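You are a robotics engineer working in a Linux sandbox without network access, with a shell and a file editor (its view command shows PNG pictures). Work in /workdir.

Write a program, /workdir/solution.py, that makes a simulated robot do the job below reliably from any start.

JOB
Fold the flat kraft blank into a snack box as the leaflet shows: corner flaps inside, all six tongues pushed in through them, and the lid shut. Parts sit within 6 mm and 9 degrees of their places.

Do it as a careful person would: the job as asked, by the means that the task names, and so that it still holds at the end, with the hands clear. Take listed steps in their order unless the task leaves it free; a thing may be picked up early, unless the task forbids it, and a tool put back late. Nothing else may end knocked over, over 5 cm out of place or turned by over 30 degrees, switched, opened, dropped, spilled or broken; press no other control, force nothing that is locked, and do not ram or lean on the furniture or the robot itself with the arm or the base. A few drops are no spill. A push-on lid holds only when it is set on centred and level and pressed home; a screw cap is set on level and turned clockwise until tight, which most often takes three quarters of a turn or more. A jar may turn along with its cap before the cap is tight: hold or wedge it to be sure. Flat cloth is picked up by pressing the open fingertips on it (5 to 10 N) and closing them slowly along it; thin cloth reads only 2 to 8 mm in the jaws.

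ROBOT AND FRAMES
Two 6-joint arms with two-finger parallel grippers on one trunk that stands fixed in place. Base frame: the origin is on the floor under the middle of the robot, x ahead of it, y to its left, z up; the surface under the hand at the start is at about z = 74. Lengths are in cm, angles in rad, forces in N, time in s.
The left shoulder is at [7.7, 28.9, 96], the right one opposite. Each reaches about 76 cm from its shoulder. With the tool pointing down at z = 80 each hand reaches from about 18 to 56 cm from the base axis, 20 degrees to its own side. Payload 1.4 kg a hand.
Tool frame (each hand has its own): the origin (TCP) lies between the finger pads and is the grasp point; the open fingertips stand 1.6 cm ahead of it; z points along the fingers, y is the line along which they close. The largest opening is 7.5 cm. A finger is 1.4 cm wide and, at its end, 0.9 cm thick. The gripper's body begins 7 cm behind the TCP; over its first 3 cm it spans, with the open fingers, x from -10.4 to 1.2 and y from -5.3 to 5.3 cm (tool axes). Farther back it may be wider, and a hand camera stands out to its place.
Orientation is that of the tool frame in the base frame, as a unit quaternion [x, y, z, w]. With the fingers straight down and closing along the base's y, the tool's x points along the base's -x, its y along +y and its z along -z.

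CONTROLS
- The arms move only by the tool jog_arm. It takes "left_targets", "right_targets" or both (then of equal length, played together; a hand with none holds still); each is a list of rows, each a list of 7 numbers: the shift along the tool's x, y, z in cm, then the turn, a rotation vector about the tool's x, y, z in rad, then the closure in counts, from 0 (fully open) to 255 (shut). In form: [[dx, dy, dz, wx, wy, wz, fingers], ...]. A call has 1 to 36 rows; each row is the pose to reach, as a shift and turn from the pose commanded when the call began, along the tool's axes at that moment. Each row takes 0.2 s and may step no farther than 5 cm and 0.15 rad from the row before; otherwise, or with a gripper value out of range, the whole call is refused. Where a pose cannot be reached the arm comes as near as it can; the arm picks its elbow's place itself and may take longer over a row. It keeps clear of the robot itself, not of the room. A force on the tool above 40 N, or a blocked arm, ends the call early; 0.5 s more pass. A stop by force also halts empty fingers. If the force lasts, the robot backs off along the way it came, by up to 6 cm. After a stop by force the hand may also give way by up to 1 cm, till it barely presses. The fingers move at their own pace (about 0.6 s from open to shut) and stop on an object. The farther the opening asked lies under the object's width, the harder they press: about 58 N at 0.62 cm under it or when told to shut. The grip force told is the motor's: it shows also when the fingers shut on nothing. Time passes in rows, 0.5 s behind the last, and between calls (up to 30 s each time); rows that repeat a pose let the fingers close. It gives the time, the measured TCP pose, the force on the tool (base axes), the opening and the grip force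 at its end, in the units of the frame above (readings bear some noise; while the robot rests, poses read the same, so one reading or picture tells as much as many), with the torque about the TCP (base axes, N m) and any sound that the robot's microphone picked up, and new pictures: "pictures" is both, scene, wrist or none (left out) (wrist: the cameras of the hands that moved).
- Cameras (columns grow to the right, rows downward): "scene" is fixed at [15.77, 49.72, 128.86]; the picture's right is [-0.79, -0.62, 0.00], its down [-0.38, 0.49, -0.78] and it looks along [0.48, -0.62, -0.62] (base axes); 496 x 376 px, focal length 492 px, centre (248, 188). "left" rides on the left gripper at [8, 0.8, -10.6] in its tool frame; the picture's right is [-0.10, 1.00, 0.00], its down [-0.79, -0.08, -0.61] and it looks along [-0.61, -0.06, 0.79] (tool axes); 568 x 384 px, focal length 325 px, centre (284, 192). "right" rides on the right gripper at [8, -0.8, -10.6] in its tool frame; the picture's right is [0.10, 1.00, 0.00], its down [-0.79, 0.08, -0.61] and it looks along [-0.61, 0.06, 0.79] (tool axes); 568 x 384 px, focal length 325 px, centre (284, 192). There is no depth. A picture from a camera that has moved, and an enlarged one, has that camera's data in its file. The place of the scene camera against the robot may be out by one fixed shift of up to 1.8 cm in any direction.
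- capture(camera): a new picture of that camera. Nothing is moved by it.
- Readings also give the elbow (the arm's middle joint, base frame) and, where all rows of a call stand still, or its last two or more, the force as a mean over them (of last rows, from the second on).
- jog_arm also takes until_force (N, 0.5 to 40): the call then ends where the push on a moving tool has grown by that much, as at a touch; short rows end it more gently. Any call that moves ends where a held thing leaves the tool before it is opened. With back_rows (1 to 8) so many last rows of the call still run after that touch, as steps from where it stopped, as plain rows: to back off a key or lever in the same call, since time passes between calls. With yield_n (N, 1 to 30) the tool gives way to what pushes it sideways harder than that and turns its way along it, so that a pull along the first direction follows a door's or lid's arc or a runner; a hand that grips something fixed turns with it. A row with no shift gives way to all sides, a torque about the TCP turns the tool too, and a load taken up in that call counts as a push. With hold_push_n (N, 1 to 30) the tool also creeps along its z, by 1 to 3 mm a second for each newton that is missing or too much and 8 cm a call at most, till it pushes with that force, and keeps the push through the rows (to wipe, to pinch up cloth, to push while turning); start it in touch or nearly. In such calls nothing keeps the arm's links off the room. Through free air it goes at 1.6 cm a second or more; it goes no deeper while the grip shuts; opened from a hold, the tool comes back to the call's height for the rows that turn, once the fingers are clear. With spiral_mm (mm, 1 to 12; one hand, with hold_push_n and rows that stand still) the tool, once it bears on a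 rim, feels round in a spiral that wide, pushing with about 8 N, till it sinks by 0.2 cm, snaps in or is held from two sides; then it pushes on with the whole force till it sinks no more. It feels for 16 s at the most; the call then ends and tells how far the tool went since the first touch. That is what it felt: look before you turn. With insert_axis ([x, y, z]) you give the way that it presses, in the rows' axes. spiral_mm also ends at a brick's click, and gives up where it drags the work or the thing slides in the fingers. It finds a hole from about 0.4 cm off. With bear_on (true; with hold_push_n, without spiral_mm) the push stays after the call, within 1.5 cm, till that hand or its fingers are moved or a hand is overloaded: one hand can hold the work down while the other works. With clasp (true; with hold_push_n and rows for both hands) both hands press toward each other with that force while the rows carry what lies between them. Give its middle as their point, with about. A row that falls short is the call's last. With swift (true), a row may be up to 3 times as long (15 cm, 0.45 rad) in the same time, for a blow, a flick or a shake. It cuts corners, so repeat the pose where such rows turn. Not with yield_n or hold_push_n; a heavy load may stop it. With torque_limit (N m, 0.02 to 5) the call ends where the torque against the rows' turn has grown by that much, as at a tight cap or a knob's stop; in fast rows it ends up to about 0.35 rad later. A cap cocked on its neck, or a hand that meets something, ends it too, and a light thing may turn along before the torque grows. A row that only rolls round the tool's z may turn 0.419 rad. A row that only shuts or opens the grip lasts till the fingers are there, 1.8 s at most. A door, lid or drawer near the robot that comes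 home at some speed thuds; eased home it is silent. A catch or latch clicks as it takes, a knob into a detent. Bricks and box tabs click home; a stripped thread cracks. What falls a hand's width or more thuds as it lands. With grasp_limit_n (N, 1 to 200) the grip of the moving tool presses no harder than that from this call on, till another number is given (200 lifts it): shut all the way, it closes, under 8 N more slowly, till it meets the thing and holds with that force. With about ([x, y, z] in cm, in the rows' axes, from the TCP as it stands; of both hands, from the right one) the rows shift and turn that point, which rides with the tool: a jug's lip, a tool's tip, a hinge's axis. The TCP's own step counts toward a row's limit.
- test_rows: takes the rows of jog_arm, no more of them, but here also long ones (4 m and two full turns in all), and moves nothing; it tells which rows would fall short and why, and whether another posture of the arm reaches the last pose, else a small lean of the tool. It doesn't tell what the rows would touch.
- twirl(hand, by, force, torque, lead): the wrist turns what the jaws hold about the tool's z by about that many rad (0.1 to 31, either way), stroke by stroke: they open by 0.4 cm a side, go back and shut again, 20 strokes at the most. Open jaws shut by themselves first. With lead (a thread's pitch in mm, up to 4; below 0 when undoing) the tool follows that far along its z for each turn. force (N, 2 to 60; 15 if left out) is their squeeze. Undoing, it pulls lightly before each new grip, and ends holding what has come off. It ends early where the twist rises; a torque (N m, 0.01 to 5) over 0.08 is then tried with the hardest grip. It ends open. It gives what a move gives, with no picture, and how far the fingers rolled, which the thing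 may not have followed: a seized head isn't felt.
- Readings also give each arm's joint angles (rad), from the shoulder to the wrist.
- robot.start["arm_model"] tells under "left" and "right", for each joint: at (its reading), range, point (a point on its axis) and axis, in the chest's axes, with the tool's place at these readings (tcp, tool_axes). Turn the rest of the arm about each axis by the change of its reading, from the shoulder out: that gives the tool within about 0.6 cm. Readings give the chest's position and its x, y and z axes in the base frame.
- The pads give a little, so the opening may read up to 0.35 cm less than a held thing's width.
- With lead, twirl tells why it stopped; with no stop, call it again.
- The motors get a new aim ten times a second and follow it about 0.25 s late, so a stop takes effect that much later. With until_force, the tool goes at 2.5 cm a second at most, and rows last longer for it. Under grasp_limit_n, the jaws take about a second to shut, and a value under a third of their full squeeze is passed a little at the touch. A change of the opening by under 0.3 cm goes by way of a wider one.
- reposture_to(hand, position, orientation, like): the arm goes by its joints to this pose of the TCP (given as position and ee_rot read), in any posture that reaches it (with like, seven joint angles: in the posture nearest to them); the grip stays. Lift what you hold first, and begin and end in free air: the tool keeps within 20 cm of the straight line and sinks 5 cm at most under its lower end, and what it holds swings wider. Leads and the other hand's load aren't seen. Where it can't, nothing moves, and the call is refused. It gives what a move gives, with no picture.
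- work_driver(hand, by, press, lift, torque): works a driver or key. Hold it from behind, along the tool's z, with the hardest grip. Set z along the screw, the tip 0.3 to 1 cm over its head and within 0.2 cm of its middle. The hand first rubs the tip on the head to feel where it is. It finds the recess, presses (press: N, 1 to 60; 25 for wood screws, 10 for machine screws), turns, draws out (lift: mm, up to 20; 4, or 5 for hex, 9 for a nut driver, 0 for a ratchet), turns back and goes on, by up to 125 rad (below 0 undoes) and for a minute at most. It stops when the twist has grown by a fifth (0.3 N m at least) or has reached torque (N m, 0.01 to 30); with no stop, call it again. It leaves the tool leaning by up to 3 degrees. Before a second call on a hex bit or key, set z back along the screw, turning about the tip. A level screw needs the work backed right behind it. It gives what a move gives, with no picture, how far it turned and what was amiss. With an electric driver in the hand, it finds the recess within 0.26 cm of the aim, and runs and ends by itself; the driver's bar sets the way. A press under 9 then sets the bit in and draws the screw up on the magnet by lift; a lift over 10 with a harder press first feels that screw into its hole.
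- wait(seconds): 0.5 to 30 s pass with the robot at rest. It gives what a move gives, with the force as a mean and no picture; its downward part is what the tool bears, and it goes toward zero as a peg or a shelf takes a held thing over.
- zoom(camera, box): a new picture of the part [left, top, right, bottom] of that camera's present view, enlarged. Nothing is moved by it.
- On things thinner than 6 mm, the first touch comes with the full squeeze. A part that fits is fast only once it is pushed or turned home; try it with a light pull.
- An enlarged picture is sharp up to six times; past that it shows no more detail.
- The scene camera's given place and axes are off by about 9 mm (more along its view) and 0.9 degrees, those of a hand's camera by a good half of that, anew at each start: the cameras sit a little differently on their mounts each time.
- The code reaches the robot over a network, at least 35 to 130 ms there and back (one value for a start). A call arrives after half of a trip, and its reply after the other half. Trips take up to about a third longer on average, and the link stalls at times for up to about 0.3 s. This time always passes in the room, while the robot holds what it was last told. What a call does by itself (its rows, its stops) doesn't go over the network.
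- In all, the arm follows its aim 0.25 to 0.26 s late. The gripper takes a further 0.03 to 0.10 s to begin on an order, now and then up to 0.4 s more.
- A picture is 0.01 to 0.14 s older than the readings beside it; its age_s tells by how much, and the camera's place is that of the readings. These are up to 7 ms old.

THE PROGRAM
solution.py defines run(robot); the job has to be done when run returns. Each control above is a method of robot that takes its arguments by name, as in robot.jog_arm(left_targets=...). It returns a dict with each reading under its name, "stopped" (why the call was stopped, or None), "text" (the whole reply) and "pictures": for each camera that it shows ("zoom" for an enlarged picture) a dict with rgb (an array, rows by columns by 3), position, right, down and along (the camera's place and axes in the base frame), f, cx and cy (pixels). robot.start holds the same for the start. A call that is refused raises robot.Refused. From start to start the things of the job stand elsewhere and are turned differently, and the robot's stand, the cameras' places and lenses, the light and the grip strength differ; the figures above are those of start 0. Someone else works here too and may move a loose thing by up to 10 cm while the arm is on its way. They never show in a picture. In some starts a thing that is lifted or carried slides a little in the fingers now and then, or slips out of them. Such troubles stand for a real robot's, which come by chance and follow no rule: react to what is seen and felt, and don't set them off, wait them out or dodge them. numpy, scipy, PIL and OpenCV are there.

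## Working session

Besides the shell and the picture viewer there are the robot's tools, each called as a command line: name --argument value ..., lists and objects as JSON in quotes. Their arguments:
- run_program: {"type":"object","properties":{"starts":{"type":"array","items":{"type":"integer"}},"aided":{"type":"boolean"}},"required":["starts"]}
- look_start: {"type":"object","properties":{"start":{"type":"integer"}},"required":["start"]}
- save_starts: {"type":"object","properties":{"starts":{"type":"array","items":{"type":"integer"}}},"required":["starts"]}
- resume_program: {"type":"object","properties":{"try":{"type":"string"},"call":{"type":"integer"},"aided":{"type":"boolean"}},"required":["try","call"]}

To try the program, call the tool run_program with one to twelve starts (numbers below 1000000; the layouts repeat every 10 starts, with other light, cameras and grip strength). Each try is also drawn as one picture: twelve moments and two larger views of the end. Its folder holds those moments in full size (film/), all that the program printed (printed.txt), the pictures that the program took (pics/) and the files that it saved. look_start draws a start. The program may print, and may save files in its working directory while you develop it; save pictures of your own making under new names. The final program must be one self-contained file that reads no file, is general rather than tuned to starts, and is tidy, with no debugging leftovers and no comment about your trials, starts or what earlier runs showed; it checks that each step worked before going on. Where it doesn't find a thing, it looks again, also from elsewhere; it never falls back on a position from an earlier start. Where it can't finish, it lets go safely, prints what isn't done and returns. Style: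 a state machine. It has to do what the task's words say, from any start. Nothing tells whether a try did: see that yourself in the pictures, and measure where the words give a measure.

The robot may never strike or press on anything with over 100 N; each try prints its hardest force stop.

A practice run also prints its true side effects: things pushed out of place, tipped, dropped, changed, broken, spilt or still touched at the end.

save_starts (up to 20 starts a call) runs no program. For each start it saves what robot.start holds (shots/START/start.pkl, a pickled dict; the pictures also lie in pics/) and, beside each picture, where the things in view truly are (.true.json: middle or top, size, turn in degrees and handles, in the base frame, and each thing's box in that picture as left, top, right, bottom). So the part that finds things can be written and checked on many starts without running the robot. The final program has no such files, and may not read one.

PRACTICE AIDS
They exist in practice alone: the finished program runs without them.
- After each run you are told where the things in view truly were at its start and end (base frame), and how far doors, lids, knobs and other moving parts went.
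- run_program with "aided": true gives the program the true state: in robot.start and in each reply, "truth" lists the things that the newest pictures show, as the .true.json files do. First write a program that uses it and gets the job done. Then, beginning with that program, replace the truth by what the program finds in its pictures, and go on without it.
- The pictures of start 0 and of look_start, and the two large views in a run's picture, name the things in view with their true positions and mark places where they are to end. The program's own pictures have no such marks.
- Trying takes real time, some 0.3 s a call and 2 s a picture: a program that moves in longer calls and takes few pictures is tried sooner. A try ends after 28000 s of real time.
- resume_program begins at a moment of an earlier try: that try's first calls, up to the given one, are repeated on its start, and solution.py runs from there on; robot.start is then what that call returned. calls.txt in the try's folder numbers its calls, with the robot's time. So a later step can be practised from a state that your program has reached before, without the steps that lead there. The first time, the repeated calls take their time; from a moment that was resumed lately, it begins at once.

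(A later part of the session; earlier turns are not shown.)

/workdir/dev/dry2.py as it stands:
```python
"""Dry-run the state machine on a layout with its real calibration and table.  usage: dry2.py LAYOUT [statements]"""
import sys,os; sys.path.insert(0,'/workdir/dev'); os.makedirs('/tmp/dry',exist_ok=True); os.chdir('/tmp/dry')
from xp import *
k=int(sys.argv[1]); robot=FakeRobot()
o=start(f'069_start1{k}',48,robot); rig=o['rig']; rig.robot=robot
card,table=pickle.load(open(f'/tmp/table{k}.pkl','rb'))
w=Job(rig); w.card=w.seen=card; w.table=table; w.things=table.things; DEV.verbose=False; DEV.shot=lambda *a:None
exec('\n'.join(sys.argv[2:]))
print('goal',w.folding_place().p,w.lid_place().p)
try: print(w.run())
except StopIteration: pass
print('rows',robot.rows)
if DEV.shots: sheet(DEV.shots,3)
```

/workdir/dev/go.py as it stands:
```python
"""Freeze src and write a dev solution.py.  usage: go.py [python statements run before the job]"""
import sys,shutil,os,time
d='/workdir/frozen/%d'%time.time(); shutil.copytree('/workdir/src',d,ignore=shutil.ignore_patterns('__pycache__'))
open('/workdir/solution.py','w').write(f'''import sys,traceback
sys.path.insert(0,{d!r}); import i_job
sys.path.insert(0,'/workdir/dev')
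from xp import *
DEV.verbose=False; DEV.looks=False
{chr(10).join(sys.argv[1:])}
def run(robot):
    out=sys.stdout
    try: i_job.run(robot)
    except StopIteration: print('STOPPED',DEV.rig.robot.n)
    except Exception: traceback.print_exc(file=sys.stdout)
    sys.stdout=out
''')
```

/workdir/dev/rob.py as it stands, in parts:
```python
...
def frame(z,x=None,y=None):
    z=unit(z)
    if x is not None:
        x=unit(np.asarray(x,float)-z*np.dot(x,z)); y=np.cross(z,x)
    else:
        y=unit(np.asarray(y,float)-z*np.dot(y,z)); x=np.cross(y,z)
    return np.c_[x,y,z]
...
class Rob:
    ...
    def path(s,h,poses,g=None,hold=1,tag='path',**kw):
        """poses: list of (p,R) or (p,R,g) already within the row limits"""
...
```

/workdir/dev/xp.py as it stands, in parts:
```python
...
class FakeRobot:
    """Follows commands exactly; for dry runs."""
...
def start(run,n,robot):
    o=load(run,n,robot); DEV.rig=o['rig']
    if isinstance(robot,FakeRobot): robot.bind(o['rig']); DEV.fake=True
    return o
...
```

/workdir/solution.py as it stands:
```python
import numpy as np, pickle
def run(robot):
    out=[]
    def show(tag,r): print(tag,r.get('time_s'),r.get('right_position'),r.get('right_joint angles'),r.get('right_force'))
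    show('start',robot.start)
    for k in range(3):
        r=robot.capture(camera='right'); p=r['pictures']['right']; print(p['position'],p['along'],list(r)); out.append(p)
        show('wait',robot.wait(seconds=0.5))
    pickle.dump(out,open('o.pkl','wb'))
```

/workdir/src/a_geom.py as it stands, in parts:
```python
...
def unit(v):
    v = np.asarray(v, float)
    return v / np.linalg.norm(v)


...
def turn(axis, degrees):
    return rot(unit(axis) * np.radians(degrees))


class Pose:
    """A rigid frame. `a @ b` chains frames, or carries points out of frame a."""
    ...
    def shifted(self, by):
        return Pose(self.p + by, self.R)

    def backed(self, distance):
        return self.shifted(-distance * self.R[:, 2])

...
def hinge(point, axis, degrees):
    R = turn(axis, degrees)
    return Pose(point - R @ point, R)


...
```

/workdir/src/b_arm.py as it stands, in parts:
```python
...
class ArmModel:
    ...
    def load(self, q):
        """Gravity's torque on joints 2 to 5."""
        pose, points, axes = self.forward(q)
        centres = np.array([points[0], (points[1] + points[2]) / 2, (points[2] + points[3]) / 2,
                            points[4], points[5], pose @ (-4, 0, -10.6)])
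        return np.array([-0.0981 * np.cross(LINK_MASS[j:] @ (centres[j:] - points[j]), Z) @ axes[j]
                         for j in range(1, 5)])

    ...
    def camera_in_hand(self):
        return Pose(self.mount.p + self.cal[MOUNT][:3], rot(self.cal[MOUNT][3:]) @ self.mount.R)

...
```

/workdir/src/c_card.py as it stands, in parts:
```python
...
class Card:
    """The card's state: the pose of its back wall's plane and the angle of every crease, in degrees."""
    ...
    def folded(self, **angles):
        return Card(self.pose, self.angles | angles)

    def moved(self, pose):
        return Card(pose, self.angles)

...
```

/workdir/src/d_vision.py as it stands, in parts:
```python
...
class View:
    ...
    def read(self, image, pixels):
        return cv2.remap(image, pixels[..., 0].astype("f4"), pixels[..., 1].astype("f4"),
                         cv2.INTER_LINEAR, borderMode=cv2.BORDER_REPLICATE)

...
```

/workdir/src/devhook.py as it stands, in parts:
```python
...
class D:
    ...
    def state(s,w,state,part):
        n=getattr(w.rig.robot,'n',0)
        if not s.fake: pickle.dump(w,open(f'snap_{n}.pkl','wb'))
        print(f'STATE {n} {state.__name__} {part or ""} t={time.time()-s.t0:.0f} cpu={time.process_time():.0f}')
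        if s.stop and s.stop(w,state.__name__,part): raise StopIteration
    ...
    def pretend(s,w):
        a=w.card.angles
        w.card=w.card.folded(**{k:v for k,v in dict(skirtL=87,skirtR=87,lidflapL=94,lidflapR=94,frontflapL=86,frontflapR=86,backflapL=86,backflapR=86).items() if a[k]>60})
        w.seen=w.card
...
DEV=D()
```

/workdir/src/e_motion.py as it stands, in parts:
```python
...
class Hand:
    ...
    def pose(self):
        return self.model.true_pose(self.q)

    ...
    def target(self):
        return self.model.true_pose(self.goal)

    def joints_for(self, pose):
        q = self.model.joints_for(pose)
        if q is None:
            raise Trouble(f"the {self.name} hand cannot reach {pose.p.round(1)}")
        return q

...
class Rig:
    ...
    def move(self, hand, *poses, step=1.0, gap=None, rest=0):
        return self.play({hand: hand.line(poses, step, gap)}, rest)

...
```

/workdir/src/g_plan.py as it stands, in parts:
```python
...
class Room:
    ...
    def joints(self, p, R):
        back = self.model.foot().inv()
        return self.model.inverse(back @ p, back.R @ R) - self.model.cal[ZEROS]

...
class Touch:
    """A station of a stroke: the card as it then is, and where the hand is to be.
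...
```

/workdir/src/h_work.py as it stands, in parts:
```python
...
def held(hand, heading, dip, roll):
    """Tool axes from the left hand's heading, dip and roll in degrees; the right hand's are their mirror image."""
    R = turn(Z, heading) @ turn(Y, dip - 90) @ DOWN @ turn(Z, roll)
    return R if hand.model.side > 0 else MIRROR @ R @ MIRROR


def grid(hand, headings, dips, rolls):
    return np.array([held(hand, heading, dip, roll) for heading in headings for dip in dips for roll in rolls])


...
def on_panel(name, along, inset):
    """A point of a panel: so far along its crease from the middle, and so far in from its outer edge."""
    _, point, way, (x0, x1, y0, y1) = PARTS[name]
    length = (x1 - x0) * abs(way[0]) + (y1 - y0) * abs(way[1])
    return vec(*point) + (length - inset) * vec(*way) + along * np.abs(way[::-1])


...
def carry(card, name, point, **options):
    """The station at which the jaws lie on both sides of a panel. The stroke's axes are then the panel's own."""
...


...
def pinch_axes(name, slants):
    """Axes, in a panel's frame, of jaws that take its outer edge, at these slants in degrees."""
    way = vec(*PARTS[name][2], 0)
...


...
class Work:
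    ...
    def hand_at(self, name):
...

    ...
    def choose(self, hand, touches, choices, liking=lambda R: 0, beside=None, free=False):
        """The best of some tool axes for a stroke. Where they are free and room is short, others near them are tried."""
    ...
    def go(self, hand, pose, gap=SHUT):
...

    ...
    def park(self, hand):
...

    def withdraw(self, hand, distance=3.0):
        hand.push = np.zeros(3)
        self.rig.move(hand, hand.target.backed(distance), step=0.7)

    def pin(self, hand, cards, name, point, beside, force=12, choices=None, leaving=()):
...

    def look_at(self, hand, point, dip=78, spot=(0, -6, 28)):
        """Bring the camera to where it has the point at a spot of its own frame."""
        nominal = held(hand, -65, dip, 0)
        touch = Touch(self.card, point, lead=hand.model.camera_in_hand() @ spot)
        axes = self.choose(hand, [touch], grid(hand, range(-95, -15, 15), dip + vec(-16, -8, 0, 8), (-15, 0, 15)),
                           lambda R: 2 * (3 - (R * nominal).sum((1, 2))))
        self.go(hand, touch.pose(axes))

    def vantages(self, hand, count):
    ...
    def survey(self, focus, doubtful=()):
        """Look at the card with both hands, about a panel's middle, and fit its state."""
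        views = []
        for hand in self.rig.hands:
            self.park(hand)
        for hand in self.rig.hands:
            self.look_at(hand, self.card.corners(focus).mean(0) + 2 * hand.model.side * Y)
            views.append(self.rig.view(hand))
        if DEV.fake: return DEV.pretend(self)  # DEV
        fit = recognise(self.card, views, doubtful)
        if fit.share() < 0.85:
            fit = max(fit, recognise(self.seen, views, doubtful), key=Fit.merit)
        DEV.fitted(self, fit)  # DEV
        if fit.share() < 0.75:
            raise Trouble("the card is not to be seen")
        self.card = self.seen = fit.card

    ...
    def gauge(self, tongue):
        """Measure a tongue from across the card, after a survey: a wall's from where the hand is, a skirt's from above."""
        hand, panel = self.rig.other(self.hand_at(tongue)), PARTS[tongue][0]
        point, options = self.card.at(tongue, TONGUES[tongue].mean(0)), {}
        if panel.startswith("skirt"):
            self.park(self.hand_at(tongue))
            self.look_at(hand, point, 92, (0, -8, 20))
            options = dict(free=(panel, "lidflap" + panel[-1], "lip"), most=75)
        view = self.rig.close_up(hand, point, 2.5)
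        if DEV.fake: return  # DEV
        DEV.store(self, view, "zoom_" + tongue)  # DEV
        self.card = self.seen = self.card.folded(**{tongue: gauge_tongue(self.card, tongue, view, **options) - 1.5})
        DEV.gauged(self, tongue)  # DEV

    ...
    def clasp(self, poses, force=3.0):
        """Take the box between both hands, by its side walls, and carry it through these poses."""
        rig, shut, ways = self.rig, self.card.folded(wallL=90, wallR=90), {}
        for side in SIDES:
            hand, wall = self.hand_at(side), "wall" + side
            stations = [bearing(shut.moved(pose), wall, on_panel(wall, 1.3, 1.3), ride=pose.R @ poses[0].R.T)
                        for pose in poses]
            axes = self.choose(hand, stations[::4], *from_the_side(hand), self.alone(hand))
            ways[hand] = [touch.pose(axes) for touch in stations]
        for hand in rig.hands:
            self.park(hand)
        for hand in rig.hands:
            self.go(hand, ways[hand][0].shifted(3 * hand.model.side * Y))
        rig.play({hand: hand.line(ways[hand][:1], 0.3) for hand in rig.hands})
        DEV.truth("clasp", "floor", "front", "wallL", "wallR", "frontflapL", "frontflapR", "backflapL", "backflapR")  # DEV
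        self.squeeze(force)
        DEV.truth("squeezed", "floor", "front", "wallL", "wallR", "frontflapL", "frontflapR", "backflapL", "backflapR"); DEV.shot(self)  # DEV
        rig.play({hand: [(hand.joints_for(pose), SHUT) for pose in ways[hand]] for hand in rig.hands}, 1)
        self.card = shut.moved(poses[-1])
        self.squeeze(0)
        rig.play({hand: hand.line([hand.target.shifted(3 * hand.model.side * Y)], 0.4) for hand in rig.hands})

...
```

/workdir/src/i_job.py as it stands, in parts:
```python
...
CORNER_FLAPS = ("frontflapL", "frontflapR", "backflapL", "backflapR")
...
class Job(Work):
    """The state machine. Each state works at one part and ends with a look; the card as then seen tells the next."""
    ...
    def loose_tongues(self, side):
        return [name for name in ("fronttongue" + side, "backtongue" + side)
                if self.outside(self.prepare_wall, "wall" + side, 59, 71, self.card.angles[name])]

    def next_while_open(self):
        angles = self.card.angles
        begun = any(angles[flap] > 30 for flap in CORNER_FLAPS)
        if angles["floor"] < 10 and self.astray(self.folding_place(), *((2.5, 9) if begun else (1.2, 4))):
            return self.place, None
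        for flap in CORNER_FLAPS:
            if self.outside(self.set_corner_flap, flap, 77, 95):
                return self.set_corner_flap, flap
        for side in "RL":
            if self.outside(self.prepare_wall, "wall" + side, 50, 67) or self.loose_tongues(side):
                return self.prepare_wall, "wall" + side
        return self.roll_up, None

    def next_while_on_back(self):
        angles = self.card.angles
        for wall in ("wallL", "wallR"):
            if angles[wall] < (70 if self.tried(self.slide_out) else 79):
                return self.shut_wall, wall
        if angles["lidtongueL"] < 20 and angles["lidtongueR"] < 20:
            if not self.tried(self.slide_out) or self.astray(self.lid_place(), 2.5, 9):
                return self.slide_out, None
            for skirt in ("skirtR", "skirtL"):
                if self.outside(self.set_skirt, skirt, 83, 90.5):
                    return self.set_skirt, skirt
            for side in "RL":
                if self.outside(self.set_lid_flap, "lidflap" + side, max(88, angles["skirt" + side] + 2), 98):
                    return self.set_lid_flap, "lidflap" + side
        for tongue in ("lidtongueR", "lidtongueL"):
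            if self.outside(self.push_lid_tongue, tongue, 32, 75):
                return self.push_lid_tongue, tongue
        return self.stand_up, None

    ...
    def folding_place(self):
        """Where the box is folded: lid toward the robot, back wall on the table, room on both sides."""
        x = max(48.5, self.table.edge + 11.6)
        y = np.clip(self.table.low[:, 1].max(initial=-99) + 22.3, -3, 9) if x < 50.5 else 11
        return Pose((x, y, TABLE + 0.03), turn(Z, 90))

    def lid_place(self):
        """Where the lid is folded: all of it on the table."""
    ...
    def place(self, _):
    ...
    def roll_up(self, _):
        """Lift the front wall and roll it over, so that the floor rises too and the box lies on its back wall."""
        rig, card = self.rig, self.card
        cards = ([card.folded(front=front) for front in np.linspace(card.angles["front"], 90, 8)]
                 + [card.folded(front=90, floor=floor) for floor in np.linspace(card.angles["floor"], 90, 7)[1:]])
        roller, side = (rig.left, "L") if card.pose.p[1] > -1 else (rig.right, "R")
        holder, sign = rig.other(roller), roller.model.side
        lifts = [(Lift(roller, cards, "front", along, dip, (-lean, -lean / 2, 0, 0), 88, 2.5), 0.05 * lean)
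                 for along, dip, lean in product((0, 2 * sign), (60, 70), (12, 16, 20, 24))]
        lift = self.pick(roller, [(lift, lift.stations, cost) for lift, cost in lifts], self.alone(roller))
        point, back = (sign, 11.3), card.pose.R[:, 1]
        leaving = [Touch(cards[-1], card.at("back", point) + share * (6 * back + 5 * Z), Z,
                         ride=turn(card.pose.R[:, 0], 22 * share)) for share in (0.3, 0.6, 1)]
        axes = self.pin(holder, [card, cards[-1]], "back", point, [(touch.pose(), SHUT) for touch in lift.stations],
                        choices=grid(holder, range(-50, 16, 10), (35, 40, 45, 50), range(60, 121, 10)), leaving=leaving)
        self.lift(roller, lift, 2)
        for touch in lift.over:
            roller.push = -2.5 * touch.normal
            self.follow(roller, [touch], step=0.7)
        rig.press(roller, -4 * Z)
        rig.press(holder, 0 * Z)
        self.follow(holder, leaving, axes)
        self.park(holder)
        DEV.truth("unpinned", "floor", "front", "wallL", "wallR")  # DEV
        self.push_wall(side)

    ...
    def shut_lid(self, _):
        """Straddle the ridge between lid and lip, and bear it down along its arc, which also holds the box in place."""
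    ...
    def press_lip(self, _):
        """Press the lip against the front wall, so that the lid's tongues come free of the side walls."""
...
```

```bash
cd /workdir; python3 - <<'E'
def sub(p,a,b):
    s=open(p).read(); assert a in s,(p,a); open(p,'w').write(s.replace(a,b,1))
p='src/h_work.py'
sub(p,'''        hand.push = np.zeros(3)
        self.rig.move(hand, hand.target.backed(distance), step=0.7)
''','''        """Draw a hand back along its fingers, or, where the arm does not allow that, as nearly so as it can."""
        hand.push, back = np.zeros(3), -hand.target.R[:, 2]
        ways = [unit(back + share * aside) for share in (0, 0.4, 0.8, 1.6) for aside in (Z, X, -X)]
        ends = [hand.target.shifted(distance * way) for way in ways]
        self.rig.move(hand, next((end for end in ends if hand.model.joints_for(end) is not None), ends[0]), step=0.7)
''')
E
cat > dev/scan.py <<'E'
"""Feasibility of single states over places.  usage: scan.py LAYOUT STAGE xs ys"""
import sys,os,io,contextlib,copy as cp; sys.path.insert(0,'/workdir/dev'); os.chdir('/tmp/dry')
from xp import *
k=int(sys.argv[1]); stages=sys.argv[2].split(','); xs,ys=[[float(v) for v in a.split(',')] for a in sys.argv[3:5]]
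card,table=pickle.load(open(f'/tmp/table{k}.pkl','rb')); DEV.shot=lambda *a:None
exec('\n'.join(sys.argv[5:]))
F=dict.fromkeys(CORNER_FLAPS,86); W=F|dict(wallL=60,wallR=60,fronttongueL=65,fronttongueR=65,backtongueL=65,backtongueR=65,front=9)
B=W|dict(floor=88,front=88,wallL=90,wallR=90); S=B|dict(skirtL=87,skirtR=87); L=S|dict(lidflapL=94,lidflapR=94,lip=9); T=L|dict(lip=84,lidtongueR=40)
ST={'ffL':('set_corner_flap','frontflapL',{}),'ffR':('set_corner_flap','frontflapR',{}),'bfL':('set_corner_flap','backflapL',{}),'bfR':('set_corner_flap','backflapR',{}),
 'wL':('prepare_wall','wallL',F|dict(wallR=60)),'wR':('prepare_wall','wallR',F),'roll':('roll_up',None,W),'doorL':('shut_wall','wallL',B|dict(wallL=60)),'doorR':('shut_wall','wallR',B|dict(wallR=60)),
 'slide':('slide_out',None,B),'sL':('set_skirt','skirtL',B),'sR':('set_skirt','skirtR',B),'lfL':('set_lid_flap','lidflapL',S),'lfR':('set_lid_flap','lidflapR',S),
 'ltR':('push_lid_tongue','lidtongueR',L),'ltL':('push_lid_tongue','lidtongueL',T),'up':('stand_up',None,T)}
for name in stages:
    f,part,ang=ST[name]; print(name)
    for x in xs:
        row=[]
        for y in ys:
            robot=FakeRobot(); rig=start(f'069_start1{k}',48,robot)['rig']; rig.robot=robot
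            w=Job(rig); w.table=table; w.things=table.things; w.card=w.seen=Card(Pose((x,y,74.03),turn(Z,90)),AS_CUT|ang); log=[]
            DEV.say=lambda tag,h,R,c,wo:log.append((c,wo))
            try:
                with contextlib.redirect_stdout(io.StringIO()):
                    w.park(rig.left); w.park(rig.right); getattr(w,f)(part)
                    if name=='up': w.shut_lid(None); w.press_lip(None)
                row.append('%4.1f/%4.1f'%(max([c for c,_ in log]),max([c for _,c in log])))
            except Trouble as e: row.append(('X '+str(e)[4:5]+' '+str(e).split('hand ')[-1].replace('has ','').replace('finds ',''))[:9].ljust(9))
        print('  ',x,*row,sep=' | ')
E
python3 dev/scan.py 1 ffL,ffR,bfL,bfR,wL 50.5,51.5,52.5 0,3,6,9 > /tmp/s1.txt & python3 dev/scan.py 1 wR,roll,doorL,doorR 51.5,52.5,53.5 3,6,9,12,15 > /tmp/s2.txt; wait; cat /tmp/s1.txt /tmp/s2.txt
```

```text
ffL
   | 50.5 | -0.1/-0.7 | -0.1/-0.7 | -0.1/-0.7 | -0.1/ 0.1
   | 51.5 | -0.1/-0.7 | -0.1/-0.7 | -0.1/ 0.1 | -0.1/ 0.1
   | 52.5 | -0.1/-0.7 | -0.1/-0.7 | -0.1/ 0.1 | -0.1/ 0.1
ffR
   | 50.5 | -0.1/-0.7 | -0.1/-0.7 | -0.1/-0.7 | -0.1/-0.6
   | 51.5 | -0.1/-0.7 | -0.1/-0.7 | -0.1/-0.6 | -0.1/-0.6
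   | 52.5 | -0.1/-0.7 | -0.1/-0.6 | -0.1/-0.5 | -0.1/-0.6
bfL
   | 50.5 | -0.1/-0.8 | -0.1/-0.8 | -0.1/-0.8 | -0.1/-0.8
   | 51.5 | -0.1/-0.8 | -0.1/-0.8 | -0.1/-0.8 | -0.1/-0.8
   | 52.5 | -0.1/-0.8 | -0.1/-0.8 | -0.1/-0.8 | -0.1/-0.8
bfR
   | 50.5 | -0.1/-0.8 | -0.1/-0.8 | -0.1/-0.8 | -0.1/-0.8
   | 51.5 | -0.1/-0.8 | -0.1/-0.8 | -0.1/-0.8 | -0.1/-0.8
   | 52.5 | -0.1/-0.8 | -0.1/-0.8 | -0.1/-0.8 | -0.1/-0.8
wL
   | 50.5 | -0.2/-0.7 | -0.1/-0.8 | -0.1/-0.9 | -0.1/-0.9
   | 51.5 | -0.2/-0.8 | -0.1/-0.9 | -0.1/-0.9 | -0.1/-0.9
   | 52.5 | -0.3/-0.9 | -0.3/-0.9 | -0.1/-0.9 | -0.1/-0.9
wR
   | 51.5 | -0.1/-0.9 | -0.1/-0.8 | -0.1/-0.8 | -0.1/-0.7 |  0.0/-0.8
   | 52.5 | -0.1/-0.8 | -0.1/-0.8 | -0.1/-0.8 | -0.1/-0.7 |  0.9/-0.7
   | 53.5 | -0.1/-0.8 | -0.1/-0.8 | -0.1/-0.7 | -0.1/-0.7 | X r no wa
roll
   | 51.5 |  1.1/-0.4 |  0.9/-0.1 |  0.8/-0.1 |  0.6/-0.1 |  0.6/-0.0
   | 52.5 |  1.3/-0.3 |  1.1/-0.1 |  0.9/-0.1 |  0.8/-0.1 |  0.7/ 0.2
   | 53.5 |  4.2/ 0.8 |  1.2/-0.1 |  1.1/-0.1 |  0.9/-0.0 |  0.8/ 0.0
doorL
   | 51.5 | -0.1/-0.9 | -0.1/-0.9 | -0.1/-0.9 | -0.1/-0.9 | -0.1/-0.9
   | 52.5 | -0.1/-0.9 | -0.1/-0.9 | -0.1/-0.9 | -0.1/-0.9 | -0.1/-0.9
   | 53.5 | -0.1/-0.9 | -0.1/-0.9 | -0.1/-0.9 | -0.1/-0.9 | -0.1/-0.9
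doorR
   | 51.5 | -0.1/-0.9 | -0.1/-0.8 | -0.1/-0.9 | -0.1/-0.8 | -0.1/-0.7
   | 52.5 | -0.1/-0.8 | -0.1/-0.8 | -0.1/-0.9 | -0.1/-0.7 | -0.1/-0.7
   | 53.5 | -0.1/-0.8 | -0.1/-0.8 | -0.1/-0.9 | -0.1/-0.7 | -0.1/-0.6
```

```bash
cd /workdir; python3 - <<'E'
def sub(p,a,b):
    s=open(p).read(); assert a in s,(p,a); open(p,'w').write(s.replace(a,b,1))
p='src/i_job.py'
sub(p,"point, back = (sign, 11.3), card.pose.R[:, 1]","point, back = (sign, np.clip(card.pose.p[0] - self.table.edge - 0.5, 9.5, 11.3)), card.pose.R[:, 1]")
E
(for k in 2 4; do python3 dev/scan.py $k ffL,roll 51.5,52.5,53.5,54.5 3,5,7,9; done) > /tmp/s1.txt & (python3 dev/scan.py 1 sL,sR,lfL,lfR,ltR,ltL,up 67.5,69 0,4,8;  python3 dev/scan.py 3 ffL,bfL,wL,roll,doorL 47.5,49.5 6,9,11) > /tmp/s2.txt; wait; cat /tmp/s1.txt /tmp/s2.txt
```

```text
ffL
   | 51.5 | -0.2/-0.7 | -0.2/-0.1 | -0.2/ 0.1 | -0.2/ 0.1
   | 52.5 | -0.2/-0.3 | -0.2/ 0.1 | -0.2/ 0.1 | -0.2/ 0.1
   | 53.5 | -0.2/ 0.1 | -0.2/ 0.1 | -0.2/ 0.1 |  0.3/ 0.2
   | 54.5 | -0.2/ 0.1 | -0.2/ 0.1 | -0.2/ 0.1 | X r no wa
roll
   | 51.5 |  1.2/ 0.1 |  1.1/ 0.2 |  1.0/ 0.3 |  1.2/ 0.4
   | 52.5 |  4.1/ 0.8 |  1.2/-0.0 |  1.1/-0.1 |  1.0/ 0.1
   | 53.5 |  4.8/ 1.0 |  4.1/ 0.8 |  1.3/-0.1 |  1.1/-0.1
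   | 54.5 | X l no wa |  4.9/ 1.0 |  4.4/ 0.9 |  2.9/ 0.4
ffL
   | 51.5 | -0.2/-0.7 | -0.2/-0.7 | -0.2/ 0.1 | -0.2/ 0.1
   | 52.5 | -0.2/-0.7 | -0.2/ 0.1 | -0.2/ 0.1 | -0.2/ 0.1
   | 53.5 | -0.2/ 0.1 | -0.2/ 0.1 | -0.2/ 0.1 | -0.2/ 0.1
   | 54.5 | -0.2/ 0.1 | -0.2/ 0.1 | -0.2/ 0.1 |  2.6/ 0.9
roll
   | 51.5 |  1.2/-0.1 |  1.1/-0.1 |  1.0/-0.0 |  0.9/ 0.1
   | 52.5 |  4.1/ 0.8 |  1.3/-0.1 |  1.1/-0.1 |  1.1/-0.1
   | 53.5 |  4.9/ 1.0 |  4.2/ 0.8 |  2.1/ 0.2 |  1.2/-0.1
   | 54.5 | X l no wa | X l no wa |  4.8/ 1.0 |  4.1/ 0.8
sL
   | 67.5 | -0.1/-0.4 | -0.1/-0.4 | -0.1/-0.4
   | 69.0 | -0.1/-0.4 | -0.1/-0.4 | -0.1/-0.4
sR
   | 67.5 | -0.1/-0.4 | -0.1/-0.4 | -0.1/-0.4
   | 69.0 | -0.1/-0.4 | -0.1/-0.4 | -0.1/-0.4
lfL
   | 67.5 | -0.1/-0.3 | -0.1/-0.3 | -0.1/-0.3
   | 69.0 | -0.1/-0.3 | -0.1/-0.3 | -0.1/-0.3
lfR
   | 67.5 | -0.1/-0.3 | -0.1/-0.3 | -0.1/-0.3
   | 69.0 | -0.1/-0.3 | -0.1/-0.3 | -0.1/-0.3
ltR
   | 67.5 | X r no wa | X r no wa | X r no wa
   | 69.0 | X r no wa | X r no wa | X r no wa
ltL
   | 67.5 |  0.1/-0.9 | -0.1/-0.9 | -0.1/-0.9
   | 69.0 | X l no wa | -0.1/-0.9 | -0.1/-0.9
up
   | 67.5 |  0.1/-0.1 |  0.1/-0.1 |  0.1/-0.1
   | 69.0 |  0.1/-0.1 |  0.1/-0.1 |  0.1/-0.1
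ffL
   | 47.5 | -0.1/-0.7 | -0.1/-0.7 | -0.1/-0.7
   | 49.5 | -0.1/-0.7 | -0.1/ 0.1 | -0.1/ 0.1
bfL
   | 47.5 | -0.1/-0.8 | -0.1/-0.8 | -0.1/-0.8
   | 49.5 | -0.1/-0.8 | -0.1/-0.8 | -0.1/-0.8
wL
   | 47.5 | -0.1/-0.6 | -0.1/-0.8 | -0.1/-0.9
   | 49.5 | -0.1/-0.8 | -0.1/-0.9 | -0.1/-0.9
roll
   | 47.5 |  0.4/-0.1 |  0.3/-0.3 |  0.3/-0.3
   | 49.5 |  0.6/-0.2 |  0.6/-0.1 |  0.4/-0.1
doorL
   | 47.5 | -0.1/-0.9 | -0.1/-0.9 | -0.1/-0.9
   | 49.5 | -0.1/-0.9 | -0.1/-0.9 | -0.1/-0.9
```

```bash
cd /workdir; cat > /tmp/a.py <<'E'
import sys,os; sys.path.insert(0,'/workdir/dev')
from xp import *
robot=FakeRobot(); rig=start('069_start11',48,robot)['rig']; rig.robot=robot
card,table=pickle.load(open(f'/tmp/table1.pkl','rb'))
w=Job(rig); w.things=table.things
for Xc,Yc in ((62.9,0),(68,3)):
  card=Card(Pose((Xc,Yc,74.03),turn(Z,90)),AS_CUT|dict(floor=88,front=88,lip=9))
  tipped = [card.moved(hinge(card.creases["floor"][0], card.pose.R[:, 0], angle) @ card.pose) for angle in np.linspace(12, 0, 6)]
  cards = [state.folded(lip=angle) for state, angle in zip(tipped, np.linspace(41, 90.5, 6))]
  for h,along in ((rig.right,-4),(rig.left,4)):
    room=w.room(h); ch=pinch_axes('lip',range(-45,46,15))
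    for k in range(len(ch)):
        qs=[room.joints(*carry(c,'lip',on_panel('lip',along,1.3)).place(ch[k:k+1]))[0] for c in (cards[0],cards[-1])]
        sp=min(np.minimum(q-JOINT_LOW,JOINT_HIGH-q).min() for q in qs)
        if sp>-.3: print(Xc,h.name,-45+15*(k//2),k%2,qs[0].round(2),qs[1].round(2),round(sp,2))
E
python3 /tmp/a.py
```

```text
62.9 right -30 1 [ 0.99  1.07  1.2   1.11  2.33 -0.3 ] [ 0.84   nan   nan   nan  1.88 -0.64] 0.43
62.9 right -15 1 [ 0.97  0.79  1.66  0.6   2.23 -0.54] [ 0.79  1.14  0.98  1.26  1.72 -0.75] 0.27
62.9 right 0 0 [ 0.76  0.41  2.33 -0.05  1.99  2.24] [0.56 0.73 1.7  0.77 1.55 2.14] -0.19
62.9 right 0 1 [ 0.93  0.59  2.    0.19  2.06 -0.73] [ 0.72  0.91  1.35  0.93  1.54 -0.83] 0.61
62.9 right 15 0 [ 0.62  0.41  2.49 -0.39  1.69  2.08] [0.45 0.68 1.88 0.51 1.31 2.06] -0.02
62.9 right 15 1 [ 0.85  0.46  2.26 -0.17  1.83 -0.88] [ 0.63  0.75  1.63  0.65  1.34 -0.9 ] 0.8
62.9 right 30 0 [ 0.47  0.52  2.54 -0.67  1.35  1.97] [0.36 0.71 2.   0.28 1.07 2.  ] 0.06
62.9 right 30 1 [ 0.74  0.41  2.45 -0.48  1.54 -0.98] [ 0.54  0.67  1.85  0.39  1.11 -0.95] 0.61
62.9 right 45 0 [ 0.34  0.7   2.5  -0.86  1.01  1.91] [0.27 0.8  2.07 0.04 0.81 1.98] 0.08
62.9 right 45 1 [ 0.59  0.46  2.56 -0.76  1.21 -1.06] [ 0.43  0.65  2.01  0.13  0.86 -0.96] 0.5
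62.9 left -45 0 [ 0.63  0.43  2.6  -0.84  1.24 -0.96] [ 0.47  0.61  2.06  0.04  0.87 -0.87] 0.46
62.9 left -45 1 [ 0.37  0.67  2.55 -0.96  1.03  2.  ] [ 0.3   0.77  2.12 -0.05  0.82  2.07] -0.01
62.9 left -30 0 [ 0.78  0.38  2.48 -0.54  1.57 -0.89] [ 0.57  0.63  1.89  0.3   1.12 -0.85] 0.57
62.9 left -30 1 [ 0.51  0.49  2.59 -0.75  1.37  2.06] [0.39 0.67 2.05 0.19 1.08 2.09] -0.03
62.9 left -15 0 [ 0.9   0.43  2.29 -0.23  1.85 -0.78] [ 0.67  0.72  1.68  0.56  1.35 -0.81] 0.77
62.9 left -15 1 [ 0.66  0.38  2.52 -0.46  1.71  2.18] [0.49 0.65 1.93 0.43 1.33 2.15] -0.12
62.9 left 0 0 [ 0.97  0.56  2.02  0.13  2.08 -0.63] [ 0.75  0.87  1.41  0.84  1.55 -0.74] 0.69
62.9 left 0 1 [ 0.8   0.37  2.36 -0.1   2.01  2.35] [0.59 0.7  1.74 0.69 1.56 2.24] -0.29
62.9 left 15 0 [ 1.01  0.77  1.69  0.55  2.24 -0.43] [ 0.82  1.1   1.04  1.17  1.73 -0.65] 0.37
62.9 left 30 0 [ 1.03  1.05  1.24  1.05  2.34 -0.2 ] [ 0.88   nan   nan   nan  1.88 -0.55] 0.49
62.9 left 45 0 [1.02 1.59 0.29 1.81 2.39 0.06] [ 0.92   nan   nan   nan  2.   -0.43] -0.28
68 right -30 1 [ 0.94  1.35  0.63  1.35  2.34 -0.37] [ 0.81   nan   nan   nan  1.89 -0.68] 0.19
68 right -15 1 [ 0.92  0.96  1.33  0.72  2.22 -0.61] [ 0.76   nan   nan   nan  1.73 -0.78] 0.81
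68 right 0 0 [0.72 0.56 2.07 0.05 1.97 2.21] [0.55 0.93 1.31 0.95 1.55 2.14] -0.15
68 right 0 1 [ 0.87  0.74  1.71  0.29  2.04 -0.78] [ 0.7   1.19  0.81  1.2   1.54 -0.86] 0.34
68 right 15 0 [ 0.6   0.55  2.23 -0.27  1.68  2.07] [0.46 0.86 1.54 0.67 1.32 2.07] -0.01
68 right 15 1 [ 0.8   0.61  1.99 -0.06  1.8  -0.92] [ 0.62  0.97  1.23  0.84  1.34 -0.91] 0.69
68 right 30 0 [ 0.48  0.63  2.29 -0.51  1.36  1.98] [0.38 0.86 1.7  0.42 1.07 2.02] 0.03
68 right 30 1 [ 0.7   0.55  2.19 -0.35  1.52 -1.01] [ 0.53  0.85  1.5   0.55  1.11 -0.95] 0.87
68 right 45 0 [ 0.37  0.77  2.25 -0.7   1.04  1.93] [0.31 0.92 1.78 0.18 0.82 2.02] 0.04
68 right 45 1 [ 0.58  0.57  2.3  -0.61  1.2  -1.06] [ 0.45  0.81  1.7   0.27  0.86 -0.95] 0.75
68 left -45 0 [ 0.46  0.48  2.47 -0.71  1.09 -1.08] [ 0.34  0.72  1.84  0.25  0.83 -1.02] 0.59
68 left -45 1 [ 0.23  0.7   2.37 -0.74  0.92  1.88] [0.19 0.87 1.87 0.2  0.79 1.91] 0.14
68 left -30 0 [ 0.6   0.43  2.39 -0.5   1.44 -1.02] [ 0.44  0.73  1.7   0.45  1.09 -0.99] 0.67
68 left -30 1 [ 0.34  0.55  2.43 -0.62  1.26  1.94] [0.27 0.78 1.83 0.37 1.05 1.96] 0.1
68 left -15 0 [ 0.72  0.46  2.23 -0.25  1.75 -0.92] [ 0.54  0.81  1.51  0.67  1.33 -0.93] 0.82
68 left -15 1 [ 0.48  0.44  2.41 -0.42  1.6   2.03] [0.36 0.75 1.73 0.55 1.31 2.02] 0.02
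68 left 0 0 [ 0.82  0.58  2.    0.06  2.01 -0.79] [ 0.63  0.95  1.25  0.92  1.56 -0.86] 0.62
68 left 0 1 [ 0.62  0.42  2.3  -0.15  1.92  2.18] [0.46 0.79 1.57 0.77 1.56 2.11] -0.12
68 left 15 0 [ 0.87  0.77  1.7   0.43  2.22 -0.61] [ 0.71  1.18  0.88  1.23  1.75 -0.77] 0.31
68 left 30 0 [ 0.9   1.03  1.28  0.9   2.36 -0.38] [ 0.77   nan   nan   nan  1.93 -0.66] 0.63
68 left 45 0 [ 0.9   1.51  0.45  1.62  2.45 -0.09] [ 0.81   nan   nan   nan  2.07 -0.52] -0.09
```

```bash
cd /workdir; python3 - <<'E'
def sub(p,a,b):
    s=open(p).read(); assert a in s,(p,a); open(p,'w').write(s.replace(a,b,1))
p='src/h_work.py'
sub(p,'''    def look_at(self, hand, point, dip=78, spot=(0, -6, 28)):
        """Bring the camera to where it has the point at a spot of its own frame."""
        nominal = held(hand, -65, dip, 0)
        touch = Touch(self.card, point, lead=hand.model.camera_in_hand() @ spot)
        axes = self.choose(hand, [touch], grid(hand, range(-95, -15, 15), dip + vec(-16, -8, 0, 8), (-15, 0, 15)),
                           lambda R: 2 * (3 - (R * nominal).sum((1, 2))))
        self.go(hand, touch.pose(axes))
''','''    def look_at(self, hand, point):
        nominal = held(hand, -65, 78, 0)
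        touch = Touch(self.card, point, lead=hand.model.camera_in_hand() @ (0, -6, 28))
        axes = self.choose(hand, [touch], grid(hand, range(-95, -15, 15), (62, 70, 78, 86), (-15, 0, 15)),
                           lambda R: 2 * (3 - (R * nominal).sum((1, 2))))
        self.go(hand, touch.pose(axes))

    def look_from(self, hand, eye, point):
        camera = hand.model.camera_in_hand()
        touch, way = Touch(self.card, eye, lead=camera.p), unit(point - eye)
        axes = self.choose(hand, [touch], grid(hand, range(-90, 91, 15), range(66, 99, 8), range(-60, 61, 20)),
                           lambda R: 6 * np.linalg.norm(way @ R @ camera.R - unit((0, -0.3, 1)), axis=1))
        self.go(hand, touch.pose(axes))
''')
sub(p,'''            self.park(self.hand_at(tongue))
            self.look_at(hand, point, 92, (0, -8, 20))
''','''            self.park(hand)
            hand = self.hand_at(tongue)
            self.look_from(hand, point + (-3, -6 * hand.model.side, 22), point)
''')
p='src/i_job.py'
sub(p,'''        x = max(48.5, self.table.edge + 11.6)
        y = np.clip(self.table.low[:, 1].max(initial=-99) + 22.3, -3, 9) if x < 50.5 else 11
        return Pose((x, y, TABLE + 0.03), turn(Z, 90))
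''','''        x = max(48.5, self.table.edge + 11.1)
        return Pose((x, max(self.lid_place().p[1], np.interp(x, (49, 52.5), (-3, 8))), TABLE + 0.03), turn(Z, 90))
''')
E
(python3 dev/scan.py 1 ltR,ltL 67.5,69 0,4,8; python3 dev/scan.py 5 ltR,ltL 62.9,65.5 -4,0; python3 dev/scan.py 3 ltR,ltL 62.9 9) > /tmp/s1.txt & for k in 7 1; do (time python3 dev/dry2.py $k) 2>&1 | grep -v "^   \(edge\|begun\|risen\|poke\)" | cut -c1-200; done > /tmp/d7.txt; wait; cat /tmp/s1.txt /tmp/d7.txt
```

```text
ltR
   | 67.5 |  0.1/-0.0 |  0.1/-0.0 | -0.0/-0.0
   | 69.0 |  0.1/-0.0 |  0.1/-0.0 |  0.1/-0.0
ltL
   | 67.5 |  0.1/-0.9 |  0.1/-0.9 |  0.1/-0.9
   | 69.0 |  0.1/-0.9 |  0.1/-0.9 |  0.2/-0.9
ltR
   | 62.9 |  0.1/-0.0 | -0.0/-0.0
   | 65.5 |  0.1/-0.0 |  0.1/-0.0
ltL
   | 62.9 | -0.0/-0.9 | -0.0/-0.9
   | 65.5 |  0.1/-0.9 |  0.1/-0.9
ltR
   | 62.9 | -0.0/-0.0
ltL
   | 62.9 |  0.0/-0.9
goal [48.5   0.3  74.03] [62.9   0.3  74.03]
STATE 0 place  t=0 cpu=1
   drag right front 11 -5.1
STATE 0 place  t=2 cpu=2
   drag right wallL 19 -10.2
STATE 0 set_corner_flap frontflapL t=3 cpu=3
STATE 0 set_corner_flap frontflapR t=4 cpu=4
STATE 0 set_corner_flap backflapL t=5 cpu=5
STATE 0 set_corner_flap backflapR t=6 cpu=6
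STATE 0 prepare_wall wallR t=8 cpu=8
STATE 0 prepare_wall wallL t=10 cpu=10
STATE 0 roll_up  t=12 cpu=12
STATE 0 shut_wall wallR t=15 cpu=15
STATE 0 slide_out  t=16 cpu=16
STATE 0 set_skirt skirtR t=17 cpu=17
STATE 0 set_skirt skirtL t=19 cpu=19
STATE 0 set_lid_flap lidflapR t=20 cpu=20
STATE 0 set_lid_flap lidflapL t=21 cpu=21
STATE 0 push_lid_tongue lidtongueR t=23 cpu=23
STATE 0 push_lid_tongue lidtongueL t=24 cpu=24
STATE 0 stand_up  t=25 cpu=25
STATE 0 shut_lid  t=26 cpu=26
STATE 0 press_lip  t=27 cpu=27
None
rows 3325

real	0m28.056s
user	0m26.807s
sys	0m1.013s
goal [52.6   8.   74.03] [68.5   3.3  74.03]
STATE 0 place  t=0 cpu=1
   drag right wallL 19 -10.5
STATE 0 set_corner_flap frontflapL t=2 cpu=2
   pick R (6, 50, 8) 4.0/1.4
STATE 0 set_corner_flap frontflapR t=3 cpu=3
STATE 0 set_corner_flap backflapL t=4 cpu=4
STATE 0 set_corner_flap backflapR t=6 cpu=6
STATE 0 prepare_wall wallR t=7 cpu=7
STATE 0 prepare_wall wallL t=9 cpu=9
STATE 0 roll_up  t=11 cpu=11
STATE 0 shut_wall wallR t=13 cpu=13
STATE 0 slide_out  t=14 cpu=14
STATE 0 set_skirt skirtR t=15 cpu=15
STATE 0 set_skirt skirtL t=16 cpu=17
STATE 0 set_lid_flap lidflapR t=18 cpu=18
STATE 0 set_lid_flap lidflapL t=19 cpu=19
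STATE 0 push_lid_tongue lidtongueR t=20 cpu=20
STATE 0 push_lid_tongue lidtongueL t=22 cpu=22
STATE 0 stand_up  t=23 cpu=23
STATE 0 shut_lid  t=24 cpu=24
STATE 0 press_lip  t=24 cpu=25
None
rows 3319

real	0m25.676s
user	0m24.662s
sys	0m1.016s
```

```bash
cd /workdir; python3 dev/go.py; cat solution.py
```

```text
import sys,traceback
sys.path.insert(0,'/workdir/frozen/1797878092'); import i_job
sys.path.insert(0,'/workdir/dev')
from xp import *
DEV.verbose=False; DEV.looks=False

def run(robot):
    out=sys.stdout
    try: i_job.run(robot)
    except StopIteration: print('STOPPED',DEV.rig.robot.n)
    except Exception: traceback.print_exc(file=sys.stdout)
    sys.stdout=out
```

run_program --starts '[10,11,12,13,14,15,16,17,18,19]' --aided true

```text
start 10: the program ran to its end; ended at 531 s after 314 calls; force stops 0; side effects: none; picture: runs/071_start10/film.png
truly, at the start (base frame, cm): kraft snack box middle [52.2, -5.7, 74.0], turned 25.0 degrees; kraft snack box left lid tongue middle [34.6, 10.1, 74.4], turned to -0.0 degrees (shut 36.0, open 0.0); kraft snack box left lid skirt middle [36.5, 6.8, 74.3], turned to 12.0 degrees (shut 90.0, open 0.0); kraft snack box left lid corner flap middle [33.3, 13.4, 74.3], turned to -0.0 degrees (shut 90.0, open 0.0); kraft snack box left front tongue middle [43.4, -14.1, 75.0], turned to -0.0 degrees (shut 65.0, open 0.0); kraft snack box left back tongue middle [40.1, -7.0, 75.0], turned to -0.0 degrees (shut 65.0, open 0.0); kraft snack box left wall middle [43.2, -9.8, 74.7], turned to 12.0 degrees (shut 90.0, open 0.0); kraft snack box left front corner flap middle [47.1, -17.5, 74.7], turned to -0.0 degrees (shut 90.0, open 0.0); kraft snack box lid middle [44.6, 10.6, 74.0],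 turned to -0.0 degrees (shut 90.0, open 0.0); kraft snack box left back corner flap middle [40.9, -1.5, 74.0], turned to 0.0 degrees (shut 90.0, open 0.0); kraft snack box lid lip middle [41.5, 17.2, 74.4], turned to 12.0 degrees (shut 90.0, open 0.0); large gold collar middle [43.5, -30.0, 75.7], turned -90.0 degrees; kraft snack box back wall middle [48.4, 2.4, 74.0], turned to -0.0 degrees (shut 90.0, open 0.0); kraft snack box front wall middle [55.9, -13.6, 74.7], turned to 12.0 degrees (shut 90.0, open 0.0); kraft snack box right lid skirt middle [52.7, 14.4, 74.3], turned to 12.0 degrees (shut 90.0, open 0.0); kraft snack box right lid tongue middle [51.4, 17.9, 74.4], turned to -0.0 degrees (shut 36.0, open 0.0)
truly, at the end (base frame, cm): kraft snack box middle [49.3, -0.5, 74.1], turned 87.0 degrees; large gold collar middle [43.5, -30.0, 75.7], turned -90.0 degrees; kraft snack box right lid skirt middle [31.8, 9.2, 74.3], turned to 12.0 degrees (shut 90.0, open 0.0); kraft snack box right lid tongue middle [28.1, 9.7, 74.4], turned to -0.0 degrees (shut 36.0, open 0.0); kraft snack box right lid corner flap middle [24.5, 9.7, 74.3], turned to -0.0 degrees (shut 90.0, open 0.0); kraft snack box left lid skirt middle [31.0, -8.6, 74.3], turned to 12.0 degrees (shut 90.0, open 0.0); kraft snack box right back tongue middle [46.0, 11.2, 75.0], turned to -0.0 degrees (shut 65.0, open 0.0); kraft snack box right back corner flap middle [41.2, 8.3, 74.1], turned to 0.4 degrees (shut 90.0, open 0.0); kraft snack box left back tongue middle [45.0, -11.5, 76.1], turned to -0.0 degrees (shut 65.0, open 0.0); kraft snack box left lid tongue middle [27.3, -8.8, 74.4], turned to -0.0 degrees (shut 36.0, open 0.0); kraft snack box left back corner flap middle [40.5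, -8.6, 74.1], turned to 0.1 degrees (shut 90.0, open 0.0); kraft snack box left lid corner flap middle [23.7, -8.5, 74.3], turned to -0.0 degrees (shut 90.0, open 0.0); kraft snack box right wall middle [49.8, 9.3, 74.7], turned to 11.8 degrees (shut 90.0, open 0.0); kraft snack box left wall middle [48.9, -10.1, 75.4], turned to 25.4 degrees (shut 90.0, open 0.0); kraft snack box lid middle [31.4, 0.3, 74.0], turned to 0.3 degrees (shut 90.0, open 0.0); kraft snack box left front tongue middle [52.7, -11.9, 76.1], turned to -0.0 degrees (shut 65.0, open 0.0)
truly, parts that move: kraft snack box left lid tongue turns from 36 (shut) to 0 (open) degrees: -0 at the start, -0 to -0 on the way, -0 at the end; kraft snack box left lid skirt turns from 90 (shut) to 0 (open) degrees: 12 at the start, 12 to 12 on the way, 12 at the end; kraft snack box left lid corner flap turns from 90 (shut) to 0 (open) degrees: -0 at the start, -0 to -0 on the way, -0 at the end; kraft snack box left front tongue turns from 65 (shut) to 0 (open) degrees: -0 at the start, -0 to -0 on the way, -0 at the end; kraft snack box left back tongue turns from 65 (shut) to 0 (open) degrees: -0 at the start, -0 to -0 on the way, -0 at the end; kraft snack box left wall turns from 90 (shut) to 0 (open) degrees: 12 at the start, 12 to 49.7 on the way, 25.4 at the end; kraft snack box left front corner flap turns from 90 (shut) to 0 (open) degrees: -0 at the start, -0 to 151 on the way, 86.7 at the end; kraft snack box lid turns from 90 (shut) to 0 (open) degrees: -0 at the start, -3.5 to 0.3 on the way, 0.3 at the end

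start 11: the program ran to its end; ended at 635 s after 345 calls; force stops 0; side effects: none; picture: runs/071_start11/film.png
truly, at the start (base frame, cm): kraft snack box middle [54.8, -3.7, 74.0], turned 19.0 degrees; kraft snack box left lid tongue middle [39.0, 13.8, 74.4], turned to -0.0 degrees (shut 36.0, open 0.0); kraft snack box left lid skirt middle [40.5, 10.3, 74.3], turned to 12.0 degrees (shut 90.0, open 0.0); kraft snack box left lid corner flap middle [38.0, 17.2, 74.3], turned to -0.0 degrees (shut 90.0, open 0.0); kraft snack box left back corner flap middle [44.1, 1.6, 74.0], turned to 0.0 degrees (shut 90.0, open 0.0); kraft snack box left back tongue middle [42.6, -3.8, 75.0], turned to -0.0 degrees (shut 65.0, open 0.0); kraft snack box lid middle [49.0, 13.3, 74.0], turned to -0.0 degrees (shut 90.0, open 0.0); kraft snack box lid lip middle [46.6, 20.2, 74.4], turned to 12.0 degrees (shut 90.0, open 0.0); kraft snack box left wall middle [45.5, -6.9, 74.7], turned to 12.0 degrees (shut 90.0, open 0.0); kraft snack box back wall middle [51.9, 4.7, 74.0], turned to -0.0 degrees (shut 90.0, open 0.0); kraft snack box left front tongue middle [45.2, -11.2, 75.0], turned to -0.0 degrees (shut 65.0, open 0.0); kraft snack box right lid skirt middle [57.4, 16.2, 74.3], turned to 12.0 degrees (shut 90.0, open 0.0); kraft snack box right lid tongue middle [56.5, 19.8, 74.4], turned to -0.0 degrees (shut 36.0, open 0.0); kraft snack box right lid corner flap middle [55.2, 23.1, 74.3], turned to -0.0 degrees (shut 90.0, open 0.0); kraft snack box left front corner flap middle [48.5, -15.0, 74.7], turned to -0.0 degrees (shut 90.0, open 0.0); kraft snack box right back corner flap middle [60.0, 7.1, 74.0], turned to 0.0 degrees (shut 90.0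, open 0.0)
truly, at the end (base frame, cm): kraft snack box middle [53.0, 7.9, 74.1], turned 89.0 degrees; kraft snack box right lid skirt middle [35.2, 17.1, 73.2], turned to 12.0 degrees (shut 90.0, open 0.0); kraft snack box right back corner flap middle [44.6, 16.4, 74.2], turned to 0.9 degrees (shut 90.0, open 0.0); kraft snack box right back tongue middle [49.3, 19.5, 75.1], turned to -0.0 degrees (shut 65.0, open 0.0); kraft snack box lid middle [35.1, 8.2, 72.9], turned to -10.1 degrees (shut 90.0, open 0.0); kraft snack box lid lip middle [27.9, 8.3, 71.7], turned to 12.0 degrees (shut 90.0, open 0.0); kraft snack box back wall middle [44.1, 8.0, 74.1], turned to -2.0 degrees (shut 90.0, open 0.0); kraft snack box right wall middle [53.1, 17.7, 74.7], turned to 11.7 degrees (shut 90.0, open 0.0); large gold collar middle [53.5, -25.0, 75.7], turned -90.0 degrees; kraft snack box right front tongue middle [57.1, 19.3, 75.0], turned to -0.0 degrees (shut 65.0, open 0.0); kraft snack box left lid skirt middle [34.9, -0.8, 73.2], turned to 12.0 degrees (shut 90.0, open 0.0); kraft snack box left lid tongue middle [31.2, -1.0, 72.5], turned to -0.0 degrees (shut 36.0, open 0.0); kraft snack box left lid corner flap middle [27.8, -0.8, 71.7], turned to -0.0 degrees (shut 90.0, open 0.0); kraft snack box left back corner flap middle [44.3, -0.4, 74.1], turned to 0.4 degrees (shut 90.0, open 0.0); kraft snack box left back tongue middle [48.9, -3.3, 76.2], turned to -0.0 degrees (shut 65.0, open 0.0); kraft snack box right front corner flap middle [61.8, 17.3, 74.3], turned to 0.2 degrees (shut 90.0, open 0.0)
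truly, parts that move: kraft snack box left lid tongue turns from 36 (shut) to 0 (open) degrees: -0 at the start, -0 to -0 on the way, -0 at the end; kraft snack box left lid skirt turns from 90 (shut) to 0 (open) degrees: 12 at the start, 12 to 12 on the way, 12 at the end; kraft snack box left lid corner flap turns from 90 (shut) to 0 (open) degrees: -0 at the start, -0 to -0 on the way, -0 at the end; kraft snack box left back corner flap turns from 90 (shut) to 0 (open) degrees: 0 at the start, 0 to 0.5 on the way, 0.4 at the end; kraft snack box left back tongue turns from 65 (shut) to 0 (open) degrees: -0 at the start, -0 to -0 on the way, -0 at the end; kraft snack box lid turns from 90 (shut) to 0 (open) degrees: -0 at the start, -10.3 to -0 on the way, -10.1 at the end; kraft snack box lid lip turns from 90 (shut) to 0 (open) degrees: 12 at the start, 12 to 12 on the way, 12 at the end; kraft snack box left wall turns from 90 (shut) to 0 (open) degrees: 12 at the start, 12 to 49.8 on the way, 25.8 at the end

start 12: the program ran to its end; ended at 645 s after 339 calls; force stops 0; side effects: none; picture: runs/071_start12/film.png
truly, at the start (base frame, cm): kraft snack box middle [55.7, -0.2, 74.0], turned 23.0 degrees; kraft snack box left front tongue middle [46.6, -8.3, 75.0], turned to -0.0 degrees (shut 65.0, open 0.0); kraft snack box left front corner flap middle [50.2, -11.9, 74.7], turned to -0.0 degrees (shut 90.0, open 0.0); kraft snack box left wall middle [46.7, -4.1, 74.7], turned to 11.9 degrees (shut 90.0, open 0.0); kraft snack box left back tongue middle [43.6, -1.1, 75.0], turned to -0.0 degrees (shut 65.0, open 0.0); large gold collar middle [53.5, -25.0, 75.7], turned -90.0 degrees; kraft snack box left lid tongue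 middle [38.7, 16.1, 74.4], turned to -0.0 degrees (shut 36.0, open 0.0); kraft snack box left lid corner flap middle [37.5, 19.5, 74.3], turned to -0.0 degrees (shut 90.0, open 0.0); kraft snack box left lid skirt middle [40.5, 12.8, 74.3], turned to 12.0 degrees (shut 90.0, open 0.0); kraft snack box left back corner flap middle [44.6, 4.3, 74.0], turned to 0.0 degrees (shut 90.0, open 0.0); kraft snack box front wall middle [59.2, -8.3, 74.7], turned to 11.8 degrees (shut 90.0, open 0.0); kraft snack box lid lip middle [45.8, 23.0, 74.4], turned to 12.0 degrees (shut 90.0, open 0.0); kraft snack box lid middle [48.7, 16.3, 74.0], turned to -0.0 degrees (shut 90.0, open 0.0); kraft snack box back wall middle [52.2, 8.0, 74.0], turned to -0.0 degrees (shut 90.0, open 0.0); kraft snack box right lid corner flap middle [54.2, 26.6, 74.3], turned to -0.0 degrees (shut 90.0, open 0.0); kraft snack box right lid tongue middle [55.7, 23.4, 74.4], turned to -0.0 degrees (shut 36.0, open 0.0)
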